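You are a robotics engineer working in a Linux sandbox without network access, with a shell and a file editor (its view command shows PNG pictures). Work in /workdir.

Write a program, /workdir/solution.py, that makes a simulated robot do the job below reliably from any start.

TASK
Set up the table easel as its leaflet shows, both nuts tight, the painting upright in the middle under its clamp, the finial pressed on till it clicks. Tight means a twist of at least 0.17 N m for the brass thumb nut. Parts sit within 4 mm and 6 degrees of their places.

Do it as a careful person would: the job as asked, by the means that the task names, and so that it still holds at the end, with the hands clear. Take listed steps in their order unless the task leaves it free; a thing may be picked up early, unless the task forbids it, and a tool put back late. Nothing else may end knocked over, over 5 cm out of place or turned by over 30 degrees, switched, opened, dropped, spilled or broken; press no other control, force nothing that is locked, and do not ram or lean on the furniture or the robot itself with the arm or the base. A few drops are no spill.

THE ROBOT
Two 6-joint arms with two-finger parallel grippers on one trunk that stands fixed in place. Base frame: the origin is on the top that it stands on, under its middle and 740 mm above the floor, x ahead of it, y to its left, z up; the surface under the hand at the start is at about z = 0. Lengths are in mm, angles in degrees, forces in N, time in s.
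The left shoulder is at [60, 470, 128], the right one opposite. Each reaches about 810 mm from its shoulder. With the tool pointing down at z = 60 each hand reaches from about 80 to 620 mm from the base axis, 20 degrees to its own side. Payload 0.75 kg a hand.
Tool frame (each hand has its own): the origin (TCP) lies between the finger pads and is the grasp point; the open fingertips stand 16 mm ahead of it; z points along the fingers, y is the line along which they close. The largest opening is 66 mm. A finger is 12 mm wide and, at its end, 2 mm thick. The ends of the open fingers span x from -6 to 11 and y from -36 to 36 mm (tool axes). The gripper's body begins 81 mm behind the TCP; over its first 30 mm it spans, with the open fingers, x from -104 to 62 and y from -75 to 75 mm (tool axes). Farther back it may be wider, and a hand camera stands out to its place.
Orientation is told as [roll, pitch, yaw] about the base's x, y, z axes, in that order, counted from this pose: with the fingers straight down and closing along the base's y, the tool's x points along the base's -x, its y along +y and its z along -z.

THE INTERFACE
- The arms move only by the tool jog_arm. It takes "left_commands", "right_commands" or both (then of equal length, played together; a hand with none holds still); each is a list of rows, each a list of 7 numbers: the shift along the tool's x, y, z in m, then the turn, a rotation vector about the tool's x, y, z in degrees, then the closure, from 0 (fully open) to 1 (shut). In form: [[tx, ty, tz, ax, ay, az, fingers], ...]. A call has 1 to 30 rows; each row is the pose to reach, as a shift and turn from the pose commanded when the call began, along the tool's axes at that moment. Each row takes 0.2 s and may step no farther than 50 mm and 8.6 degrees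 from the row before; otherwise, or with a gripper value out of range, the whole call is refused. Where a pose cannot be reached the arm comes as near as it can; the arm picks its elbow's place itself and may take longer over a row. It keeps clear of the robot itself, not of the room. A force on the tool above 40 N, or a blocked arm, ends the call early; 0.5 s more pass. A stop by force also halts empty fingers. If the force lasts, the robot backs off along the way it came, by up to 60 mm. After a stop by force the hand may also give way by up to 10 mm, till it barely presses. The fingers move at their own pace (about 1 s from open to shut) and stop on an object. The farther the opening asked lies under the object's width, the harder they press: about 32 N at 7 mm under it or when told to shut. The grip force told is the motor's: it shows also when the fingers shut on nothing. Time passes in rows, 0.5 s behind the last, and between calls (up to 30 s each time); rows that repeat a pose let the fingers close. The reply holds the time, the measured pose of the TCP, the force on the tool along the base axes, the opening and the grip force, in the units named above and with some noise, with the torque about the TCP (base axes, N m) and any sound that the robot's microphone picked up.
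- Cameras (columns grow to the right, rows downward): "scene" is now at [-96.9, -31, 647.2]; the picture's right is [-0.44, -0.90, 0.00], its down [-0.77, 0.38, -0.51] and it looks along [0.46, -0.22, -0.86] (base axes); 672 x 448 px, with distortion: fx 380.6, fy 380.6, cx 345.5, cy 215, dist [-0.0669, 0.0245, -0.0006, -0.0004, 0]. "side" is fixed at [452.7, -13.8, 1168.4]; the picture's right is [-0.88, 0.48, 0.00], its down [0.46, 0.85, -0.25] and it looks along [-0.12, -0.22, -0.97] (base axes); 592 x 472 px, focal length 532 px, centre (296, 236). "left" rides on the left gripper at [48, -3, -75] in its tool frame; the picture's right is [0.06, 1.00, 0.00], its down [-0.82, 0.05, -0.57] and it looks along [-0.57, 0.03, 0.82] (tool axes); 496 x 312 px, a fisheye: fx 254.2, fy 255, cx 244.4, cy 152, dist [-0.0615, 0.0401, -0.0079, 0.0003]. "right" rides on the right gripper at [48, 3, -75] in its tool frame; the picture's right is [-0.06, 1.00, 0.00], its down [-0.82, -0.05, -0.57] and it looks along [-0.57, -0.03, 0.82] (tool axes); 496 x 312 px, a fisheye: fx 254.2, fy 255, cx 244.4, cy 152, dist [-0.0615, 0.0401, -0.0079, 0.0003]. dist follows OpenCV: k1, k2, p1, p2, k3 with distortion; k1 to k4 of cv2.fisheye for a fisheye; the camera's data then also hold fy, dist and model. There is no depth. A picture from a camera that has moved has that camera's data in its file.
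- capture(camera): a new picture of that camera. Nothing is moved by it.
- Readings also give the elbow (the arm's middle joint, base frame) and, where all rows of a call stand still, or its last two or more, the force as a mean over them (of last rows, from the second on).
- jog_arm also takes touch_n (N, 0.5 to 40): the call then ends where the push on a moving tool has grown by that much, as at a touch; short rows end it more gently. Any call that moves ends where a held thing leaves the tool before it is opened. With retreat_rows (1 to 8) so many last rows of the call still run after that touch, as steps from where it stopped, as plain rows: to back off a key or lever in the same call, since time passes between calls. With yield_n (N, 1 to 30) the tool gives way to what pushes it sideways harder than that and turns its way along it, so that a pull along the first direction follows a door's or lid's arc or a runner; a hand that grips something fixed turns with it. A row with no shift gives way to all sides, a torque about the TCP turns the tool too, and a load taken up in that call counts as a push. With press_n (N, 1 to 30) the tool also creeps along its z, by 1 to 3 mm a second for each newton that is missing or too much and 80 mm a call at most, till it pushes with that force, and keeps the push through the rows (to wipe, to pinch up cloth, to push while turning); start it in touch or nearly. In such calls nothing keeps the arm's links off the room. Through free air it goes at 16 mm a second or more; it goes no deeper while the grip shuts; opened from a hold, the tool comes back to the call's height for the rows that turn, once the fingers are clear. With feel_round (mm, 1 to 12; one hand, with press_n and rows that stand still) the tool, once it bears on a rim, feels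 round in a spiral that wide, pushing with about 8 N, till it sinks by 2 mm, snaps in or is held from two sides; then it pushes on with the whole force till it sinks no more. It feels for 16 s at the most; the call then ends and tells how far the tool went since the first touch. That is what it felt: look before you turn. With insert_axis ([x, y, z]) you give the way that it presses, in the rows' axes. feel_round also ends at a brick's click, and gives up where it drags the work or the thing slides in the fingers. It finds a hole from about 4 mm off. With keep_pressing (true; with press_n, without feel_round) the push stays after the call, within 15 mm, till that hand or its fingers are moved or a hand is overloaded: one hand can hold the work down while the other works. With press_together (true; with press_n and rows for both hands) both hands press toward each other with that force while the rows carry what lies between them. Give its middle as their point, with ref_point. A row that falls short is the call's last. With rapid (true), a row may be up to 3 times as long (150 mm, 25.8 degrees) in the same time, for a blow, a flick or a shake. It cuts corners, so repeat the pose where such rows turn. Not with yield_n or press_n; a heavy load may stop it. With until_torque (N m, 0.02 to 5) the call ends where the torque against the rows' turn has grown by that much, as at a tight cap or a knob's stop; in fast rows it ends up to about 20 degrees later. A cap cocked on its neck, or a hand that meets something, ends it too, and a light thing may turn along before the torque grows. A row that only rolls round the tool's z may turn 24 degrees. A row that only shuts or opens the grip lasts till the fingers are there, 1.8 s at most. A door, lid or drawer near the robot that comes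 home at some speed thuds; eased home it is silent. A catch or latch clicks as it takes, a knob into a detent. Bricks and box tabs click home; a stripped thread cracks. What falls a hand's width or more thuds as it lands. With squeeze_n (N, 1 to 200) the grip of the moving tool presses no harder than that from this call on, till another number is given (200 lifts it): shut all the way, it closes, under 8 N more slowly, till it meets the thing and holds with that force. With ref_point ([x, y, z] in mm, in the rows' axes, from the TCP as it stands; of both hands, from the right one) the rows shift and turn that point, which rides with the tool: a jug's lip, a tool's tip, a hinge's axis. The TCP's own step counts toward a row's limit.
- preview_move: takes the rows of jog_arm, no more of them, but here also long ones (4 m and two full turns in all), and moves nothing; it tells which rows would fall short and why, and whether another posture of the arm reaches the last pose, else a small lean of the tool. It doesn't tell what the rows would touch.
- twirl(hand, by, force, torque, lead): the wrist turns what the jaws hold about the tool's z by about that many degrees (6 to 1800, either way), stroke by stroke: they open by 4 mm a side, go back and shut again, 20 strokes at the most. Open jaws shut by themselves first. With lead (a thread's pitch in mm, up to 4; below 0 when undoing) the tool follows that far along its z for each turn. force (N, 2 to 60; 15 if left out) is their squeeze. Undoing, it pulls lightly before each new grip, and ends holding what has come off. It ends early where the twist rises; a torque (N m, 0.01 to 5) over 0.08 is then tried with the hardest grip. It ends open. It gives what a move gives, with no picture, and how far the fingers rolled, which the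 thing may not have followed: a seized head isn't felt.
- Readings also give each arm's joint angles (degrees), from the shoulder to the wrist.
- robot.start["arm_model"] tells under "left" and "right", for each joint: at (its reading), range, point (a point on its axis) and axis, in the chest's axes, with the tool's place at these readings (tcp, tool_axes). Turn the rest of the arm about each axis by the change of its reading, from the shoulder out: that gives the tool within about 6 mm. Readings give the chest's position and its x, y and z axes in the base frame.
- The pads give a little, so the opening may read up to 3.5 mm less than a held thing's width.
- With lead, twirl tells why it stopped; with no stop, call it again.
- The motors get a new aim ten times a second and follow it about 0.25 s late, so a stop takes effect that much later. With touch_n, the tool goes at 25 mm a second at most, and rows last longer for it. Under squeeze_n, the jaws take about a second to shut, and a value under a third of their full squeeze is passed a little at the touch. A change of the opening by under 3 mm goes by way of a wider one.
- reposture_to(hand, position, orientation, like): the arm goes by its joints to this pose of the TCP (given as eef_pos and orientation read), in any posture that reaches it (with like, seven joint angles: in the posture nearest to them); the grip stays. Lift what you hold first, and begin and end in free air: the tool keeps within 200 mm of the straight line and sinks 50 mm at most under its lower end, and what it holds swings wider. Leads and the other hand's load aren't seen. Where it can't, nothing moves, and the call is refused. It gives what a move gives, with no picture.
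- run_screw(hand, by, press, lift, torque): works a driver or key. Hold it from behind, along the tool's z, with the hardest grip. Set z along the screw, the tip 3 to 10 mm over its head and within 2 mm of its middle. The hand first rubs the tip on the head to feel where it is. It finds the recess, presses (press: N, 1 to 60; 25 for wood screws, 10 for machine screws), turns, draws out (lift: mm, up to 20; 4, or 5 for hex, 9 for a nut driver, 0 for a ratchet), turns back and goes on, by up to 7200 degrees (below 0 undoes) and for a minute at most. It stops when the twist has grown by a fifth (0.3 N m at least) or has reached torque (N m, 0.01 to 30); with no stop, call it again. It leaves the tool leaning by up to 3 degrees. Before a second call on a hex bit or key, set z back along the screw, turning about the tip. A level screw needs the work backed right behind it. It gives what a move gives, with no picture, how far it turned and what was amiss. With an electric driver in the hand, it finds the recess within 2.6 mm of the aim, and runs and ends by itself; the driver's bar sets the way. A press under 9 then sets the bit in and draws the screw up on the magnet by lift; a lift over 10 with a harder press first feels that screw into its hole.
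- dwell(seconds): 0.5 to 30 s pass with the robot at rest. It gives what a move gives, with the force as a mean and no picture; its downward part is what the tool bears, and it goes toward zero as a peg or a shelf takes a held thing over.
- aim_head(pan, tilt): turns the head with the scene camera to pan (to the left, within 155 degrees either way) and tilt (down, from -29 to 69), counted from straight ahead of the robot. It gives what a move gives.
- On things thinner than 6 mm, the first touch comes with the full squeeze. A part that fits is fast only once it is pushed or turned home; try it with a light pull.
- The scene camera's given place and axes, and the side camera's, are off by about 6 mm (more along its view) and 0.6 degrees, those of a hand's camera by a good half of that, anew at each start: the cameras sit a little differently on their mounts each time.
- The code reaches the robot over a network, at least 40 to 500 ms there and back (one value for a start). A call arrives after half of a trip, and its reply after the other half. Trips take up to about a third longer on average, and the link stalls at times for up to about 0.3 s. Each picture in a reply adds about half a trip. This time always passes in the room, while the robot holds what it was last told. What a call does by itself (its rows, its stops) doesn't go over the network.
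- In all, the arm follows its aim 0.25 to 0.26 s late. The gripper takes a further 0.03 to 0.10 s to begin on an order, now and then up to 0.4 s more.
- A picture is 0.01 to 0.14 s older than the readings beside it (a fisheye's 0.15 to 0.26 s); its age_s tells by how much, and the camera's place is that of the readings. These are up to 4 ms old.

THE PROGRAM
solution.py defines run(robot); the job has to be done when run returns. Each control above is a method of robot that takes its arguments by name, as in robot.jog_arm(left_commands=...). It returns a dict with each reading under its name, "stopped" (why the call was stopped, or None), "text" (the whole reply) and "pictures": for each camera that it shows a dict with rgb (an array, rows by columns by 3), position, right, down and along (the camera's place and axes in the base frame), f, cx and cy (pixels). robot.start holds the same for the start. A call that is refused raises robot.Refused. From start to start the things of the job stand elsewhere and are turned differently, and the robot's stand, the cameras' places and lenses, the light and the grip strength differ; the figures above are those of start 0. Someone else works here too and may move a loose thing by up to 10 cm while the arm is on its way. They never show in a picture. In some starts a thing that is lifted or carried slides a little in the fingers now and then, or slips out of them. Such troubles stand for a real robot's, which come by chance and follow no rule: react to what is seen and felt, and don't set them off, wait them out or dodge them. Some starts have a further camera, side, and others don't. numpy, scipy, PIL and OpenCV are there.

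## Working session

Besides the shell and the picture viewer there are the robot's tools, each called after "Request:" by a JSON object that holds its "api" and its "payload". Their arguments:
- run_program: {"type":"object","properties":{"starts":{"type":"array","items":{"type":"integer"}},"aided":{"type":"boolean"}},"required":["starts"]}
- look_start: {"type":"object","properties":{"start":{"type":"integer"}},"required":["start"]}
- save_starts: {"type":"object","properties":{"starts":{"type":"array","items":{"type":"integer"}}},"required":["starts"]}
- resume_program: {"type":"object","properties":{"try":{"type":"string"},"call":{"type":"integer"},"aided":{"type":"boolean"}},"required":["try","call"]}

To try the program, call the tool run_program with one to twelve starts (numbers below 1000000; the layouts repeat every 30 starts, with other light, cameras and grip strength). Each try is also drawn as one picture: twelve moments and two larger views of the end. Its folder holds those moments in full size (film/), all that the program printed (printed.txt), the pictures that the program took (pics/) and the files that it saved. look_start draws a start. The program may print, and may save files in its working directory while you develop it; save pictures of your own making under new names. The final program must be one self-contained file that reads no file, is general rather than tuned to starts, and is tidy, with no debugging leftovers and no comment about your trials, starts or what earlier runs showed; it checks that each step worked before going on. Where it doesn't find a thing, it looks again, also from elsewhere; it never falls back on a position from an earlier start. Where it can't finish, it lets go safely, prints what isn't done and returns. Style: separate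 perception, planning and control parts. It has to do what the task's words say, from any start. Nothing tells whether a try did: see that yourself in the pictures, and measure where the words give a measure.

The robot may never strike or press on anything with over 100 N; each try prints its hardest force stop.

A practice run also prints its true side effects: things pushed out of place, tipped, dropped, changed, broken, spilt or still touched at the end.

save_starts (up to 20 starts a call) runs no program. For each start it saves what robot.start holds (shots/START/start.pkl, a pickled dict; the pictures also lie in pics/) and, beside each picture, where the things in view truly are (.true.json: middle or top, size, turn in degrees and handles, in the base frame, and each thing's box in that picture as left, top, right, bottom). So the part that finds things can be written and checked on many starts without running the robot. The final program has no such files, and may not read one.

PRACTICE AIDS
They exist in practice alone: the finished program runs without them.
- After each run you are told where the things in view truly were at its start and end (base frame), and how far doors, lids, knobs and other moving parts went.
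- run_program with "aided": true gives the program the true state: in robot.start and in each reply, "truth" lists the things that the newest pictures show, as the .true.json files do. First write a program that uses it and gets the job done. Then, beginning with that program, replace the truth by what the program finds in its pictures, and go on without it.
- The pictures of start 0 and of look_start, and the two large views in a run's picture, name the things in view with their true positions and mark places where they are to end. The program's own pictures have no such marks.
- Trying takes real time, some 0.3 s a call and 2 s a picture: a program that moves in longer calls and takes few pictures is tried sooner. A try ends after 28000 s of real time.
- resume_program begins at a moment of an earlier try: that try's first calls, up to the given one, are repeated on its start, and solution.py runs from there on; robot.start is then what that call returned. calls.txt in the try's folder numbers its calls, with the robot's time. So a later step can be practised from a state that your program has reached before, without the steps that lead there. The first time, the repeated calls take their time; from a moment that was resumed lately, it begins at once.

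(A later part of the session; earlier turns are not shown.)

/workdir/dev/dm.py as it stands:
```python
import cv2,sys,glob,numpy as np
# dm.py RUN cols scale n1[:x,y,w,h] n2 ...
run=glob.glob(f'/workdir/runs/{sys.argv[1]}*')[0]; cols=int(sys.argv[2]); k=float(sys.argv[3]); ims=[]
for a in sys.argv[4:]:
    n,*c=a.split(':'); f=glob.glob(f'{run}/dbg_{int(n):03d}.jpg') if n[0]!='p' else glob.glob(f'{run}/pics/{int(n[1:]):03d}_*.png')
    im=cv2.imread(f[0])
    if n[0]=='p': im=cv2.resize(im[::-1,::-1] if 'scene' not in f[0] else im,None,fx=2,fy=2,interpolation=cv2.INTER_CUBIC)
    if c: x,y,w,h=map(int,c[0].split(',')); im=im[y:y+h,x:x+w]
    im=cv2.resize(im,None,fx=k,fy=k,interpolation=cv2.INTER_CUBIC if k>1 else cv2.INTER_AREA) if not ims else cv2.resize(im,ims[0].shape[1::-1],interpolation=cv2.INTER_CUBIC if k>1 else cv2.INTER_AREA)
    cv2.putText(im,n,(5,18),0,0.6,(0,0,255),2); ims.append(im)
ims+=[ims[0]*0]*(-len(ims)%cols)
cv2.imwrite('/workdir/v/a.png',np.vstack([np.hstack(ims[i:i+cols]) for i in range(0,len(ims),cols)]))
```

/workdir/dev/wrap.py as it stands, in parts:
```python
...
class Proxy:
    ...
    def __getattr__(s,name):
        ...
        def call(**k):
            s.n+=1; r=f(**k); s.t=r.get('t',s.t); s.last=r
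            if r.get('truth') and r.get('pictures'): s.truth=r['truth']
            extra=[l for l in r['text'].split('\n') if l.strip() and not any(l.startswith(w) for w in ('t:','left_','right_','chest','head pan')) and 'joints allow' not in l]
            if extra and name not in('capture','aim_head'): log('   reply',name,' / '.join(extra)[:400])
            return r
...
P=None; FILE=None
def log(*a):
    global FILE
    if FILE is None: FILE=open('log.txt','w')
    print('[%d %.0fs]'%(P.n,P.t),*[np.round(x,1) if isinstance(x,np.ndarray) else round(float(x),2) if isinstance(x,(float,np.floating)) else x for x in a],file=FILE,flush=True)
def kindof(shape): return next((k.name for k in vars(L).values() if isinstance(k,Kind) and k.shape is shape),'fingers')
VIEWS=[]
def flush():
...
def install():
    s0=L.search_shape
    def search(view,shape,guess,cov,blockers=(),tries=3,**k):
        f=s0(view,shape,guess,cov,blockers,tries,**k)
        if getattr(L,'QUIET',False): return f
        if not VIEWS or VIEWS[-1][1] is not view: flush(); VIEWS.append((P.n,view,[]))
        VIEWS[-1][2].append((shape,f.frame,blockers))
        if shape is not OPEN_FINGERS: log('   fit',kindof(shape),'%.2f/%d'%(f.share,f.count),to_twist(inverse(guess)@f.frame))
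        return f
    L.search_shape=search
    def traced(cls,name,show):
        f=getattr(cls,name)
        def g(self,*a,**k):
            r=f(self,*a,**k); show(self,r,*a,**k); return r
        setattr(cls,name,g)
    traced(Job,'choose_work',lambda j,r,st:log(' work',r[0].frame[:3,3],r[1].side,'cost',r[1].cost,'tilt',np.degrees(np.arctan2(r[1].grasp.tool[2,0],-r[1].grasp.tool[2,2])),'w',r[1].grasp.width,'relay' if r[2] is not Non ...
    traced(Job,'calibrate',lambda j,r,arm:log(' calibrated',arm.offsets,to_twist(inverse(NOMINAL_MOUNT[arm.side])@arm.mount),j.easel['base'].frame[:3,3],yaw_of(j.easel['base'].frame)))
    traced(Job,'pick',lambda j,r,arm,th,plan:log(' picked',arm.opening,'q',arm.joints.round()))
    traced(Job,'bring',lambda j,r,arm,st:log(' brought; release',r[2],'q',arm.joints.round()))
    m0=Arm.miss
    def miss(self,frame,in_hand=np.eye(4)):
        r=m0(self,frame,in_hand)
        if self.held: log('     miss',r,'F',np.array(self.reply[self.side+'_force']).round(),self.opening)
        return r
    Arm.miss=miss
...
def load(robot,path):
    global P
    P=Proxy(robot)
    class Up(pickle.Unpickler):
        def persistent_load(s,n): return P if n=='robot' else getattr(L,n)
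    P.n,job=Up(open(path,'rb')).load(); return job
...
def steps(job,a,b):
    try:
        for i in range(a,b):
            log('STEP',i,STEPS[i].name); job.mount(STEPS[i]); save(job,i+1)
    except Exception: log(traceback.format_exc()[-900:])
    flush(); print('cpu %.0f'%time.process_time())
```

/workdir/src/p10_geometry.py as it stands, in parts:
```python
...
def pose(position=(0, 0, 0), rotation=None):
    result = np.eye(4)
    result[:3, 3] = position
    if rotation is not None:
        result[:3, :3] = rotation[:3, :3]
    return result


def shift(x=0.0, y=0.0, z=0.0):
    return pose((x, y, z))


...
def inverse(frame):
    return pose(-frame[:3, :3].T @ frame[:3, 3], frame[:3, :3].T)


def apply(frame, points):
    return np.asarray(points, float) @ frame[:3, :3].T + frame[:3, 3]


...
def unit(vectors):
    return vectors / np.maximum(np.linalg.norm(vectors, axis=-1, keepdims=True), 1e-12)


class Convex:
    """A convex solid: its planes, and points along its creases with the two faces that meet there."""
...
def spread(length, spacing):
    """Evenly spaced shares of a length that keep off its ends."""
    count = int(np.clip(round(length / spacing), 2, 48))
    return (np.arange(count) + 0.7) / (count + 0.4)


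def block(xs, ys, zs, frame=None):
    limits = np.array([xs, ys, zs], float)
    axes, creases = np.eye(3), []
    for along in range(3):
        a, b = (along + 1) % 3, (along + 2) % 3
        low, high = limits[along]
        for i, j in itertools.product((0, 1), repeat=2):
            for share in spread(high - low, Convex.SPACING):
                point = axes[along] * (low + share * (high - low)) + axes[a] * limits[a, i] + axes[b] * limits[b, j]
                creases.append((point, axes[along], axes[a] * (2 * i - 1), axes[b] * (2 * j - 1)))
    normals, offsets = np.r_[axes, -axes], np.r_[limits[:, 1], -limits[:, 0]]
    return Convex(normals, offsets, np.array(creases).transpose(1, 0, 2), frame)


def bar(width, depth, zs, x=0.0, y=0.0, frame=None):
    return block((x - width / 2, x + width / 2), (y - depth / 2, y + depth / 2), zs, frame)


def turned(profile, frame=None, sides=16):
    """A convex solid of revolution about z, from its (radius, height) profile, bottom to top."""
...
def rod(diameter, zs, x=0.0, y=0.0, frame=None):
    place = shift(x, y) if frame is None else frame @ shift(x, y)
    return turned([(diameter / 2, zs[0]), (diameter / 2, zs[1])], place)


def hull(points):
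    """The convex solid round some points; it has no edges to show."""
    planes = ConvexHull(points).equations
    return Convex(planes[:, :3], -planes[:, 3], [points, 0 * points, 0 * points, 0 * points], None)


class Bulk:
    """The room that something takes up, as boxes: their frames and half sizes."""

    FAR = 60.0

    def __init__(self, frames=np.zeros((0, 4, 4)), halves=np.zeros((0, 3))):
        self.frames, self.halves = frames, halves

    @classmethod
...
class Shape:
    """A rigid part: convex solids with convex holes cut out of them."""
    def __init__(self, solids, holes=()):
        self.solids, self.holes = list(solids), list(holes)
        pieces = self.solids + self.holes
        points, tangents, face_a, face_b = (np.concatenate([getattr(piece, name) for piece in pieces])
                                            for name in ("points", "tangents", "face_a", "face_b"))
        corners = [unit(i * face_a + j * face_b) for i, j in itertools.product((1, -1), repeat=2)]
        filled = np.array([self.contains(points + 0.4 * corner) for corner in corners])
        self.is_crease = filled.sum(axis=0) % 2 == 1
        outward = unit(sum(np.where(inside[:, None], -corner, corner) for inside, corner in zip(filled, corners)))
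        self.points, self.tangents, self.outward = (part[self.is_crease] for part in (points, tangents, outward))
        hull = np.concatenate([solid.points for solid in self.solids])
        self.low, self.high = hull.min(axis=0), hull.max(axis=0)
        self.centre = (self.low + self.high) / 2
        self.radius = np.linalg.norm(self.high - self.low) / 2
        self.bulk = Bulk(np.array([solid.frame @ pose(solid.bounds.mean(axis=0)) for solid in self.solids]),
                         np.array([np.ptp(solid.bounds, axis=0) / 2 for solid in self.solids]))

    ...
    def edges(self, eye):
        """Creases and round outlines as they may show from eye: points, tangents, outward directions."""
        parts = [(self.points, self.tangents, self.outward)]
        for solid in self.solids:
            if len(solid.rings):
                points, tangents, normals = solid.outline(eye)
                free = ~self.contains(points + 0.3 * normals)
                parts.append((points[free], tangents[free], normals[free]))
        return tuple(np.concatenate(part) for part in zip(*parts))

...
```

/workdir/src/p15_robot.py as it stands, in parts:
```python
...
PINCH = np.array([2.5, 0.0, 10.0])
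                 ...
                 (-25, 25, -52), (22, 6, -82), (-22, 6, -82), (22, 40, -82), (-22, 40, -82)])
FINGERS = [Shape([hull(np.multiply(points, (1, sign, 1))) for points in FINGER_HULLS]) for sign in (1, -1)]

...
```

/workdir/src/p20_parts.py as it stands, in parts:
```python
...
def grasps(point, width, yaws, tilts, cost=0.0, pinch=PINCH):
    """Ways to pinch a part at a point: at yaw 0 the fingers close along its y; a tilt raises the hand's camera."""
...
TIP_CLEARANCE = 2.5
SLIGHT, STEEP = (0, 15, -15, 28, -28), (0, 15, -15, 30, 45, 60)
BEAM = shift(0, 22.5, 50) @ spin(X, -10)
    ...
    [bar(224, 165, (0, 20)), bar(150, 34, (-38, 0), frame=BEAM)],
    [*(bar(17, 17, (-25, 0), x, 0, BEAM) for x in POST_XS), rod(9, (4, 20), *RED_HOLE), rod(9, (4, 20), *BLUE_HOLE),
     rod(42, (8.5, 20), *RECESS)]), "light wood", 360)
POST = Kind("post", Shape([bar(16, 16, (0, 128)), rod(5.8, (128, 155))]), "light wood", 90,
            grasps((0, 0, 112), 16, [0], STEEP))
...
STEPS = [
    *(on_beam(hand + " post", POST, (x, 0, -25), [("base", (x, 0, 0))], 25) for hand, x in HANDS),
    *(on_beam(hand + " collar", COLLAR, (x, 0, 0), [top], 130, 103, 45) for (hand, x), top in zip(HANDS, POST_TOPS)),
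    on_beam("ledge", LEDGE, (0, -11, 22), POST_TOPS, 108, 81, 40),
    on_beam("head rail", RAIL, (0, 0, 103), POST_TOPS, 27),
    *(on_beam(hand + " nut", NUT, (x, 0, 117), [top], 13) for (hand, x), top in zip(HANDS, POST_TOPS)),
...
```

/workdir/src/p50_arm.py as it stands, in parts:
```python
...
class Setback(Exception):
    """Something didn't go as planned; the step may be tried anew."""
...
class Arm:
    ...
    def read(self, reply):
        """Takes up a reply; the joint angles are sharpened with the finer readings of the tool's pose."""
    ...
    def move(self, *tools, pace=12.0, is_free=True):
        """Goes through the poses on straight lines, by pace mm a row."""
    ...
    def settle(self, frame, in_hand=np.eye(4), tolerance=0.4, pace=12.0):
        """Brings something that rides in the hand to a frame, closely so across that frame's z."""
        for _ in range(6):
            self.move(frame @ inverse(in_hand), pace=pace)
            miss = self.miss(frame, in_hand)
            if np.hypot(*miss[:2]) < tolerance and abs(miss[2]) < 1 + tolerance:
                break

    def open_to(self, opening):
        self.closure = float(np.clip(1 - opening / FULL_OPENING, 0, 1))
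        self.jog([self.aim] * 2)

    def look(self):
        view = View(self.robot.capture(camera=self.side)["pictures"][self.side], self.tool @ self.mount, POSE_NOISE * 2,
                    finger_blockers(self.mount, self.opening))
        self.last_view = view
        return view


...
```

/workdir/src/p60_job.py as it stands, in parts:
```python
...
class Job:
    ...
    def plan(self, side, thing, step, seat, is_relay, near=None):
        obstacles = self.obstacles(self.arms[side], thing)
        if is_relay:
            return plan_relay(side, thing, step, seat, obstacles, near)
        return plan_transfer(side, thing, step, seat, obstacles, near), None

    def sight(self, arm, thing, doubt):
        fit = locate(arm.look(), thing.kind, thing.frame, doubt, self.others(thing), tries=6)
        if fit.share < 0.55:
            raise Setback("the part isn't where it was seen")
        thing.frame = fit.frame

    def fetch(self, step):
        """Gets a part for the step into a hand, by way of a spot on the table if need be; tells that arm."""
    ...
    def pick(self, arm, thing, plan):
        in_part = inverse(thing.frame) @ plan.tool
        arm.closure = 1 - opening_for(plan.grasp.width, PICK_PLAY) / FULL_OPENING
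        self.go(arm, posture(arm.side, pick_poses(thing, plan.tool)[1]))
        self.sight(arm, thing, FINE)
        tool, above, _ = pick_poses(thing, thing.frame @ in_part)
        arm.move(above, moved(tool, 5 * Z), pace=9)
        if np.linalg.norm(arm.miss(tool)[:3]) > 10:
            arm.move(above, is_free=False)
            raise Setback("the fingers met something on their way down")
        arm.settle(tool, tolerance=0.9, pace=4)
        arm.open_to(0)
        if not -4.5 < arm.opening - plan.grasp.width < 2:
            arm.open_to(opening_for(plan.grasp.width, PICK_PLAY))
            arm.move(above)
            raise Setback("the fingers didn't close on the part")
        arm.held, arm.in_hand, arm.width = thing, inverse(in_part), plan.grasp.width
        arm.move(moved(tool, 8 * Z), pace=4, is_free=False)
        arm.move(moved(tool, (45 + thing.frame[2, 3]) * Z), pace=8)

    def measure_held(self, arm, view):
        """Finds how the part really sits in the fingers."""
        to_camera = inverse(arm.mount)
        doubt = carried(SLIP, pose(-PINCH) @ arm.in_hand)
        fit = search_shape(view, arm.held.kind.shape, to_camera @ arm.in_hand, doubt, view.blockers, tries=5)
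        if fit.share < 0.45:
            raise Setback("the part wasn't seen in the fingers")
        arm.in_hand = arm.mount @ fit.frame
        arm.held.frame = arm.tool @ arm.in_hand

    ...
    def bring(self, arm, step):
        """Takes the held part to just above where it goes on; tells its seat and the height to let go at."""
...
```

View /workdir/v/a.png

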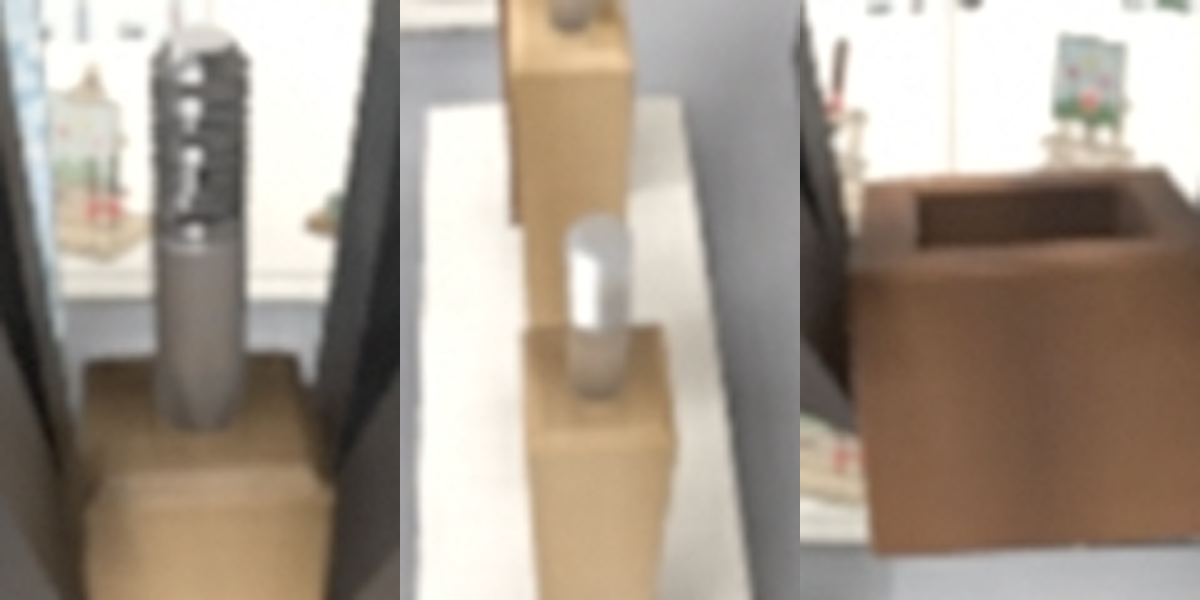

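```bash
cd /workdir; python3 - <<'E'
p='/workdir/src/p10_geometry.py'; s=open(p).read()
a=s.index("def block("); b=s.index("def bar(")
s=s[:a]+'''def polyhedron(corners, frame=None):
    """The convex solid round some corners."""
    corners, creases = np.array(corners, float), []
    hull = ConvexHull(corners)
    for facet, neighbours in enumerate(hull.neighbors):
        for other in neighbours[neighbours > facet]:
            face_a, face_b = hull.equations[[facet, other], :3]
            if face_a @ face_b < 0.999:
                start, end = corners[np.intersect1d(hull.simplices[facet], hull.simplices[other])]
                creases += [(start + share * (end - start), unit(end - start), face_a, face_b)
                            for share in spread(np.linalg.norm(end - start), Convex.SPACING)]
    planes = np.unique(hull.equations.round(7), axis=0)
    return Convex(planes[:, :3], -planes[:, 3], np.array(creases).transpose(1, 0, 2), frame)


def block(xs, ys, zs, frame=None):
    return polyhedron(list(itertools.product(xs, ys, zs)), frame)


def bevelled(width, depth, height, bevel):
    """An upright bar with a bevel round its top."""
    return polyhedron([(i * (width / 2 - less), j * (depth / 2 - less), z) for i in (-1, 1) for j in (-1, 1)
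                       for less, z in ((0, 0), (0, height - bevel), (bevel, height))])


'''+s[b:]
a=s.index("def hull("); b=s.index("class Bulk")
s=s[:a]+s[b:]
open(p,'w').write(s)
p='/workdir/src/p15_robot.py'; s=open(p).read()
s=s.replace("hull(np.multiply","polyhedron(np.multiply")
open(p,'w').write(s)
p='/workdir/src/p20_parts.py'; s=open(p).read()
s=s.replace("Shape([bar(16, 16, (0, 128)), rod(5.8, (128, 155))])","Shape([bevelled(16, 16, 129, 1.3), turned([(2.9, 129), (2.9, 154), (2, 155)])])")
s=s.replace("(-25, 0), x, 0, BEAM","(-22, 0), x, 0, BEAM").replace('(x, 0, -25), [("base", (x, 0, 0))], 25)','(x, 0, -22), [("base", (x, 0, 0))], 22)')
s=s.replace("(0, 15, -15, 30, 45, 60)","(15, 0, 30, 45, 60)")
open(p,'w').write(s)
p='/workdir/src/p60_job.py'; s=open(p).read()
s=s.replace('''        arm.open_to(0)
        if not''','''        in_hand = inverse(arm.tool) @ thing.frame
        arm.open_to(0)
        if not''')
s=s.replace("arm.held, arm.in_hand, arm.width = thing, inverse(in_part), plan.grasp.width","""centred = (inverse(in_part) @ in_part @ pose(PINCH))[1, 3] - (in_hand @ in_part @ pose(PINCH))[1, 3]
        arm.held, arm.in_hand, arm.width = thing, shift(y=centred) @ in_hand, plan.grasp.width""")
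s=s.replace("centred = (inverse(in_part) @ in_part @ pose(PINCH))[1, 3] - (in_hand @ in_part @ pose(PINCH))[1, 3]","off_centre = apply(in_hand @ in_part, PINCH)[1]").replace("shift(y=centred)","shift(y=-off_centre)")
open(p,'w').write(s)
p='/workdir/dev/wrap.py'; s=open(p).read()
s=s.replace("        VIEWS[-1][2].append(","        FITS.append(dict(n=P.n,pic=P.pic,pose=view.pose,kind=kindof(shape),guess=guess,cov=cov,fit=tuple(f),blockers=[(kindof(a) if a not in FINGERS else FINGERS.index(a),b) for a,b in blockers]))\n        VIEWS[-1][2].append(")
s=s.replace("VIEWS=[]","VIEWS=[]; FITS=[]; JOGS=[]").replace("s.last=r\n","s.last=r\n            if r.get('pictures'): s.pic=list(r['pictures'].values())[0]\n")
s=s.replace("    flush(); print('cpu","    finish()\ndef finish():\n    pickle.dump(FITS,open('fits.pkl','wb')); pickle.dump(JOGS,open('jogs.pkl','wb')); flush(); print('cpu")
s=s.replace("    m0=Arm.miss","    traced(Arm,'jog',lambda a,r,*x,**k:JOGS.append(dict(n=P.n,t=P.t,side=a.side,aim=a.aim,reading=a.reading,offsets=a.offsets,F=np.r_[a.reply[a.side+'_force'],a.reply[a.side+'_wrist_torque']],trim=a.trim.copy())))\n    m0=Arm.miss")
s=s.replace("if self.held: log('     miss'","if self.held and MISS: log('     miss'").replace("P=None;","MISS=True; P=None;")
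open(p,'w').write(s)
E
cat > solution.py <<'E'
import sys; sys.path.insert(0,'/workdir/dev')
import wrap as W
from lib import *
def run(robot):
    W.install(); W.MISS=False
    job=W.load(robot,'/workdir/runs/013_start2/ck_0.pkl'); st=STEPS[0]
    try:
        POST.grasps=[g for g in grasps((0,0,112),16,[0],[15])]
        arm=job.fetch(st); seat,like,rel=job.bring(arm,st); seat=seat@like@shift(z=22); ax=like[:3,:3]; rng=np.random.default_rng(1); rec=[]
        for i in range(44):
            off=rng.uniform(-1.3,1.3,2)*(i>3)
            arm.settle(seat@shift(*off,2.5),arm.in_hand,tolerance=.6,pace=5); m0=arm.miss(seat,arm.in_hand)
            arm.move(seat@shift(*off,-4)@inverse(arm.in_hand),pace=1.7,is_free=False); m1=arm.miss(seat,arm.in_hand); F=np.array(arm.reply['right_force'])
            arm.move(seat@shift(*off,3)@inverse(arm.in_hand),pace=4,is_free=False)
            W.log('peck',ax[:2,:2]@off,'|',ax@m0[:3],'|',ax@m1[:3],'F',F.round())
            if i%4==3: job.measure_held(arm,arm.look())
    except Exception: W.log(W.traceback.format_exc()[-700:])
    W.finish()
E
python3 -c "import solution"
```

```text
(no output)
```

Request:
{"api": "resume_program", "payload": {"try": "013_start2", "call": 18}}

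```text
start 2: the program ran to its end; ended at 48 s after 5 calls; force stops 0; side effects: none; picture: runs/014_start2/film.png
truly, at the start (base frame, mm): easel base middle [261.0, -224.0, 28.0], turned -84.0 degrees; easel post middle [338.0, -398.0, 84.0], turned -89.0 degrees; square collar middle [351.0, -59.0, 11.0], turned -111.0 degrees; easel post middle [393.0, -397.0, 84.0], turned -89.0 degrees; square collar middle [303.0, -51.0, 11.0], turned -103.0 degrees; canvas ledge middle [162.0, 0.0, 8.0], turned -109.0 degrees; head rail middle [275.0, 50.0, 7.0], turned -83.0 degrees; easel mast middle [448.0, -395.0, 106.0], turned -89.0 degrees; tulip painting middle [453.0, -41.0, 83.0], turned -78.0 degrees; canvas clamp middle [363.0, 103.0, 10.0], turned -79.0 degrees; water dipper middle [496.0, -494.0, 19.0], turned -119.0 degrees; short round brush middle [243.0, -400.0, 70.0], turned -89.0 degrees; short round brush middle [288.0, -399.0, 70.0], turned -89.0 degrees; brass thumb nut middle [216.0, -469.0, 7.0], turned -22.0 degrees; brass thumb nut middle [279.0, -510.0, 7.0], turned 2.0 degrees; wooden finial middle [386.0, -476.0, 11.0], turned 21.0 degrees
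truly, at the end (base frame, mm): easel base middle [261.0, -224.0, 28.0], turned -84.0 degrees; easel post middle [338.0, -398.0, 84.0], turned -89.0 degrees; square collar middle [351.0, -59.0, 11.0], turned -111.0 degrees; easel post middle [393.0, -397.0, 84.0], turned -89.0 degrees; square collar middle [303.0, -51.0, 11.0], turned -103.0 degrees; canvas ledge middle [162.0, 0.0, 8.0], turned -109.0 degrees; head rail middle [275.0, 50.0, 7.0], turned -83.0 degrees; easel mast middle [448.0, -395.0, 106.0], turned -89.0 degrees; tulip painting middle [453.0, -41.0, 83.0], turned -78.0 degrees; canvas clamp middle [363.0, 103.0, 10.0], turned -79.0 degrees; water dipper middle [496.0, -494.0, 19.0], turned -119.0 degrees; short round brush middle [243.0, -400.0, 70.0], turned -89.0 degrees; short round brush middle [288.0, -399.0, 70.0], turned -89.0 degrees; brass thumb nut middle [216.0, -469.0, 7.0], turned -22.0 degrees; brass thumb nut middle [279.0, -510.0, 7.0], turned 2.0 degrees; wooden finial middle [386.0, -476.0, 11.0], turned 21.0 degrees
cpu 2
```

```bash
cd /workdir; cut -c1-200 runs/014_start2/log.txt | tail -20
```

```text
[18 36s]  work [ 335.9 -398.5    6. ] right cost 3.17 tilt 15.0 w 16 
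[21 45s]    fit post 0.56/65 [ 0.5  1.6  0.   0.  -0.  -0.8]
[23 48s]    fit post 0.52/59 [ 0.   0.1 -0.   0.  -0.  -0.3]
[23 48s] Traceback (most recent call last):
  File "solution.py", line 9, in run
    arm=job.fetch(st); seat,like,rel=job.bring(arm,st); seat=seat@like@shift(z=22); ax=like[:3,:3]; rng=np.random.default_rng(1); rec=[]
  File "/workdir/src/p60_job.py", line 119, in fetch
    self.pick(arm, thing, plan)
    ~~~~~~~~~^^^^^^^^^^^^^^^^^^
  File "/workdir/dev/wrap.py", line 47, in g
    r=f(self,*a,**k); show(self,r,*a,**k); return r
  File "/workdir/src/p60_job.py", line 129, in pick
    self.sight(arm, thing, FINE)
    ~~~~~~~~~~^^^^^^^^^^^^^^^^^^
  File "/workdir/src/p60_job.py", line 105, in sight
    raise Setback("the part isn't where it was seen")
lib.Setback: the part isn't where it was seen
```

```bash
cd /workdir; python3 dev/dm.py 014 2 1.5 21:300,220,400,400 23:300,220,400,400
```

```text
(no output)
```

View /workdir/v/a.png

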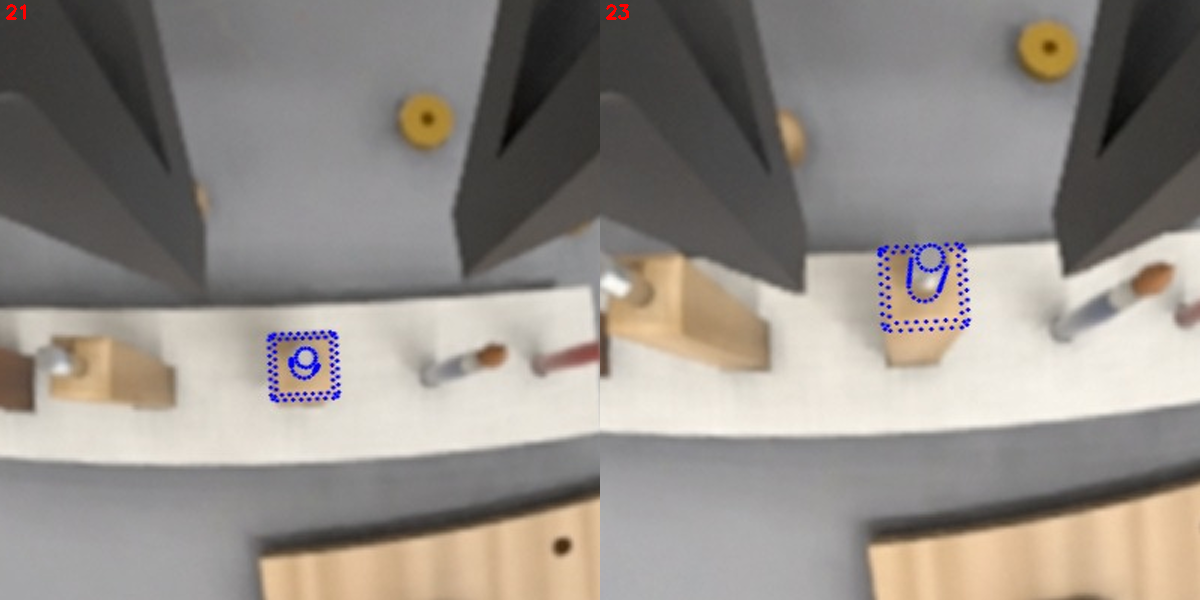

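```bash
cd /workdir; python3 - <<'E'
p='/workdir/src/p10_geometry.py'; s=open(p).read()
s=s.replace('''        self.is_crease = filled.sum(axis=0) % 2 == 1
''','''        is_crease = filled.sum(axis=0) % 2 == 1
''')
s=s.replace('''        self.points, self.tangents, self.outward = (part[self.is_crease] for part in (points, tangents, outward))
''','''        self.points, self.tangents, self.outward = (part[is_crease] for part in (points, tangents, outward))
        self.faces = np.array([face_a, face_b])[:, is_crease]
''')
s=s.replace('''        parts = [(self.points, self.tangents, self.outward)]
''','''        is_sharp = (self.faces[0] * self.faces[1]).sum(axis=1) < 0.5
        is_outline = (self.faces * (eye - self.points)).sum(axis=2).prod(axis=0) < 0
        parts = [tuple(part[is_sharp | is_outline] for part in (self.points, self.tangents, self.outward))]
''')
s=s.replace('"""Creases and round outlines as they may show from eye: points, tangents, outward directions."""','"""Sharp creases and outlines as they may show from eye: points, tangents, outward directions."""')
open(p,'w').write(s)
p='/workdir/src/p60_job.py'; s=open(p).read()
s=s.replace('''        if fit.share < 0.55:
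            raise Setback("the part isn't''','''        if fit.share < 0.45:
            raise Setback("the part isn't''')
open(p,'w').write(s)
E
python3 -c "import solution"
```

```text
(no output)
```

Request:
{"api": "resume_program", "payload": {"try": "013_start2", "call": 18}}

```text
start 2: the program ran to its end; ended at 341 s after 234 calls; force stops 0; side effects: ez post0 is still touched; picture: runs/015_start2/film.png
truly, at the start (base frame, mm): easel base middle [261.0, -224.0, 28.0], turned -84.0 degrees; easel post middle [338.0, -398.0, 84.0], turned -89.0 degrees; square collar middle [351.0, -59.0, 11.0], turned -111.0 degrees; easel post middle [393.0, -397.0, 84.0], turned -89.0 degrees; square collar middle [303.0, -51.0, 11.0], turned -103.0 degrees; canvas ledge middle [162.0, 0.0, 8.0], turned -109.0 degrees; head rail middle [275.0, 50.0, 7.0], turned -83.0 degrees; easel mast middle [448.0, -395.0, 106.0], turned -89.0 degrees; tulip painting middle [453.0, -41.0, 83.0], turned -78.0 degrees; canvas clamp middle [363.0, 103.0, 10.0], turned -79.0 degrees; water dipper middle [496.0, -494.0, 19.0], turned -119.0 degrees; short round brush middle [243.0, -400.0, 70.0], turned -89.0 degrees; short round brush middle [288.0, -399.0, 70.0], turned -89.0 degrees; brass thumb nut middle [216.0, -469.0, 7.0], turned -22.0 degrees; brass thumb nut middle [279.0, -510.0, 7.0], turned 2.0 degrees; wooden finial middle [386.0, -476.0, 11.0], turned 21.0 degrees
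truly, at the end (base frame, mm): easel base middle [261.0, -224.0, 28.0], turned -84.0 degrees; easel post middle [293.0, -170.0, 130.0], turned 96.0 degrees; square collar middle [351.0, -59.0, 11.0], turned -111.0 degrees; easel post middle [393.0, -397.0, 84.0], turned -89.0 degrees; square collar middle [303.0, -51.0, 11.0], turned -103.0 degrees; canvas ledge middle [162.0, 0.0, 8.0], turned -109.0 degrees; head rail middle [275.0, 50.0, 7.0], turned -83.0 degrees; easel mast middle [448.0, -395.0, 106.0], turned -89.0 degrees; tulip painting middle [453.0, -41.0, 83.0], turned -78.0 degrees; canvas clamp middle [363.0, 103.0, 10.0], turned -79.0 degrees; water dipper middle [496.0, -494.0, 19.0], turned -119.0 degrees; short round brush middle [243.0, -400.0, 70.0], turned -89.0 degrees; short round brush middle [288.0, -399.0, 70.0], turned -89.0 degrees; brass thumb nut middle [216.0, -469.0, 7.0], turned -22.0 degrees; brass thumb nut middle [279.0, -510.0, 7.0], turned 2.0 degrees; wooden finial middle [386.0, -476.0, 11.0], turned 21.0 degrees
cpu 9
```

```bash
cd /workdir; cut -c1-200 runs/015_start2/log.txt | sed 's/^\[[0-9]* [0-9]*s\] *//; s/  */ /g'
```

```text
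work [ 335.9 -398.5 6. ] right cost 3.17 tilt 15.0 w 16 
fit post 0.86/62 [ 0.8 1.8 0. 0. -0. 0.7]
fit post 0.68/50 [-0. -0.2 -0. -0. -0. -0.2]
picked 14.8 q [ 3. -14. 115. 15. 79. 88.]
fit post 0.81/66 [ 0.1 -0.5 -1.1 -0.2 0.4 0.1]
fit base 0.86/215 [ 0. 0.2 -0.1 0. -0. 0.1]
brought; release 0.0 q [ 53. 17. 78. -3. 102. -44.]
peck [0. 0.] | [ 0. -0.4 2.2] | [-0.3 0. -4.1] F [3. 2. 1.]
peck [0. 0.] | [ 0.1 -0.2 2.4] | [-0. 0.1 -3.8] F [1. 1. 0.]
peck [0. 0.] | [-0.2 -0.4 1.3] | [-0.1 -0.1 -3.3] F [0. 0. 0.]
peck [0. 0.] | [-0.1 -0.5 3. ] | [-0.2 -0.4 -1.2] F [0. 1. 2.]
fit post 0.77/61 [ 1. -0.6 0.5 -0.3 -0.4 -0.1]
peck [-0.1 1.2] | [-0.4 0.9 3.9] | [-0.6 0.4 -4.1] F [ 0. -0. -0.]
peck [-0.7 -0.1] | [-0.9 0.1 3.8] | [-1.2 0.2 -2.2] F [1. 2. 1.]
peck [ 0.4 -0.7] | [ 0.3 -1. 1.9] | [-0.5 -0.5 -0.3] F [3. 4. 1.]
peck [0.5 0.1] | [ 0.3 -0.1 3.5] | [-0.4 -0.2 -4.4] F [-0. 1. -1.]
fit post 0.83/67 [-2.1 -0.1 -0.8 -0. 0.9 0. ]
peck [1. 0.3] | [1. 0.3 3.2] | [ 0.8 0.5 -1.2] F [0. 0. 4.]
peck [0.8 0.6] | [0.7 0.1 3. ] | [ 1.1 0.2 -4.9] F [3. 3. 1.]
peck [-0.7 0.6] | [-0.4 0.8 2.9] | [ 0.2 1.1 -1.4] F [ 1. -0. 5.]
peck [ 0. -1.2] | [ 0.1 -1.6 2.8] | [ 0.7 0.4 -5.5] F [-1. -2. -3.]
fit post 0.82/70 [-1.1 0.4 -0.3 0.2 0.6 -0.2]
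peck [-1.2 -0.6] | [-1. -0.8 2.2] | [-1.2 -0.9 -0.6] F [2. 2. 3.]
peck [-0.1 0.6] | [0.1 0.3 3.4] | [ 1.3 0.3 -6. ] F [-1. 0. -0.]
peck [ 0.9 -1.2] | [ 1. -1.1 2.5] | [ 0.9 0. -2.3] F [3. 2. 2.]
peck [-0. 1.] | [0.1 1.3 2.5] | [ 0.9 0.4 -5.6] F [-2. -2. 0.]
fit post 0.72/60 [ 1.4 -0.4 0.8 -0.2 -0.6 0. ]
peck [-0.3 -0.7] | [-0.3 -0.9 2.3] | [ 0. -0.3 0.4] F [ 3. 3. 10.]
peck [-0.3 -1.1] | [-0.6 -0.9 1.8] | [ 0.6 -1.3 0.4] F [2. 2. 7.]
peck [ 1.2 -0.1] | [ 1.8 -0.2 2.4] | [2.1 0. 0.5] F [1. 2. 3.]
peck [0.1 1.1] | [-0.4 1.1 2.5] | [-0.3 1.1 -4. ] F [ 1. -0. -1.]
fit post 0.74/63 [-1. 0.8 -0.8 0.4 0.5 0.1]
peck [-0.4 -0.9] | [ 0.9 -1.6 2.8] | [-0.3 -1.5 -0.3] F [2. 0. 6.]
peck [-0.2 0.6] | [-1.3 1.6 4.5] | [-0.3 0.7 -4.9] F [-0. 1. -1.]
peck [-0.9 -0. ] | [-1.2 -0. 2.7] | [ 0.2 -0.1 -5.4] F [ 1. 0. -0.]
peck [-0. -0.7] | [ 0.2 -1. 2.2] | [-0.1 -0.3 -1.2] F [3. 2. 2.]
fit post 0.78/66 [-1.2 -0.1 -0.1 -0. 0.6 0. ]
peck [ 0.9 -0.8] | [ 0.8 -0.9 2.5] | [ 1.3 -1. -3.2] F [3. 5. 2.]
peck [-0.5 -0.7] | [-0.6 -1.2 1.6] | [ 0.8 -0.8 -3.3] F [-3. -3. -2.]
peck [ 0.8 -0.8] | [ 0.9 -1.1 1.6] | [ 0.7 -0.7 -1.9] F [ 3. 2. -0.]
peck [0.8 1.1] | [1.1 0.6 2.7] | [ 1. 1.4 -0.6] F [3. 2. 9.]
fit post 0.73/62 [-0.5 -0.7 0.2 -0.4 0.2 -0.2]
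peck [-0.9 -0.9] | [-1. -1.4 2.7] | [-0.8 -0.4 -0.6] F [ 2. -2. 9.]
peck [-1. 0.1] | [-0.8 0.3 2.2] | [-0.1 -0.1 -0.6] F [3. 4. 8.]
peck [0.6 1.3] | [0.3 1.4 3.4] | [ 1.2 0.7 -1.9] F [1. 1. 2.]
peck [-0.4 -0.6] | [-0.3 -0.1 2.2] | [-0.4 -0.8 -0.6] F [3. 4. 5.]
fit post 0.78/68 [-0.7 0.4 -0. 0.3 0.3 -0.1]
peck [-0.9 0.6] | [-0.9 0.1 2.7] | [-0.8 -0.2 -0.6] F [2. 4. 9.]
peck [ 0.7 -0.4] | [ 0.8 -0.1 2.7] | [ 2.2 -0.5 -6.3] F [-2. -2. -2.]
peck [-0.8 -1.2] | [-0.9 -1.8 2.7] | [-0.5 -0.5 -0.8] F [ 4. 3. 11.]
peck [0.9 0. ] | [1.4 0.3 2.6] | [ 1.5 -0.3 -3.8] F [ 0. 0. -0.]
fit post 0.75/64 [ 1.9 0.1 1. -0. -0.8 -0.2]
peck [-1. 0.2] | [-1.4 0.2 1.9] | [-0.1 -0.6 -5.1] F [2. 4. 0.]
peck [-0.2 1.2] | [-0.4 1.7 1.3] | [ 0.1 -0.2 -2.7] F [2. 1. 1.]
peck [-0.5 -1.1] | [-0.4 -1.1 2.8] | [-0.1 -0.3 -1.9] F [3. 2. 2.]
peck [-0.8 -1. ] | [-1.1 -0.9 2.4] | [-0.6 -2. 0.5] F [2. 3. 7.]
fit post 0.72/62 [-1.3 0.1 -0.9 0. 0.6 -0.1]
peck [-0.4 0.7] | [-0.4 0.8 2.4] | [-0.1 1.2 -0.8] F [2. 3. 7.]
peck [-0.7 0.7] | [-0.4 0.9 2.7] | [ 0.6 0.2 -1.5] F [2. 3. 8.]
peck [-0.9 1.1] | [-0.7 1.2 3.4] | [ 0.3 0.9 -5.8] F [-2. -4. -2.]
peck [-0.8 0.9] | [-1. 0.9 3.1] | [-0. 0.7 -4.3] F [ 0. -0. 0.]
fit post 0.76/69 [-1.5 1. 0.2 0.5 0.7 -0. ]
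```

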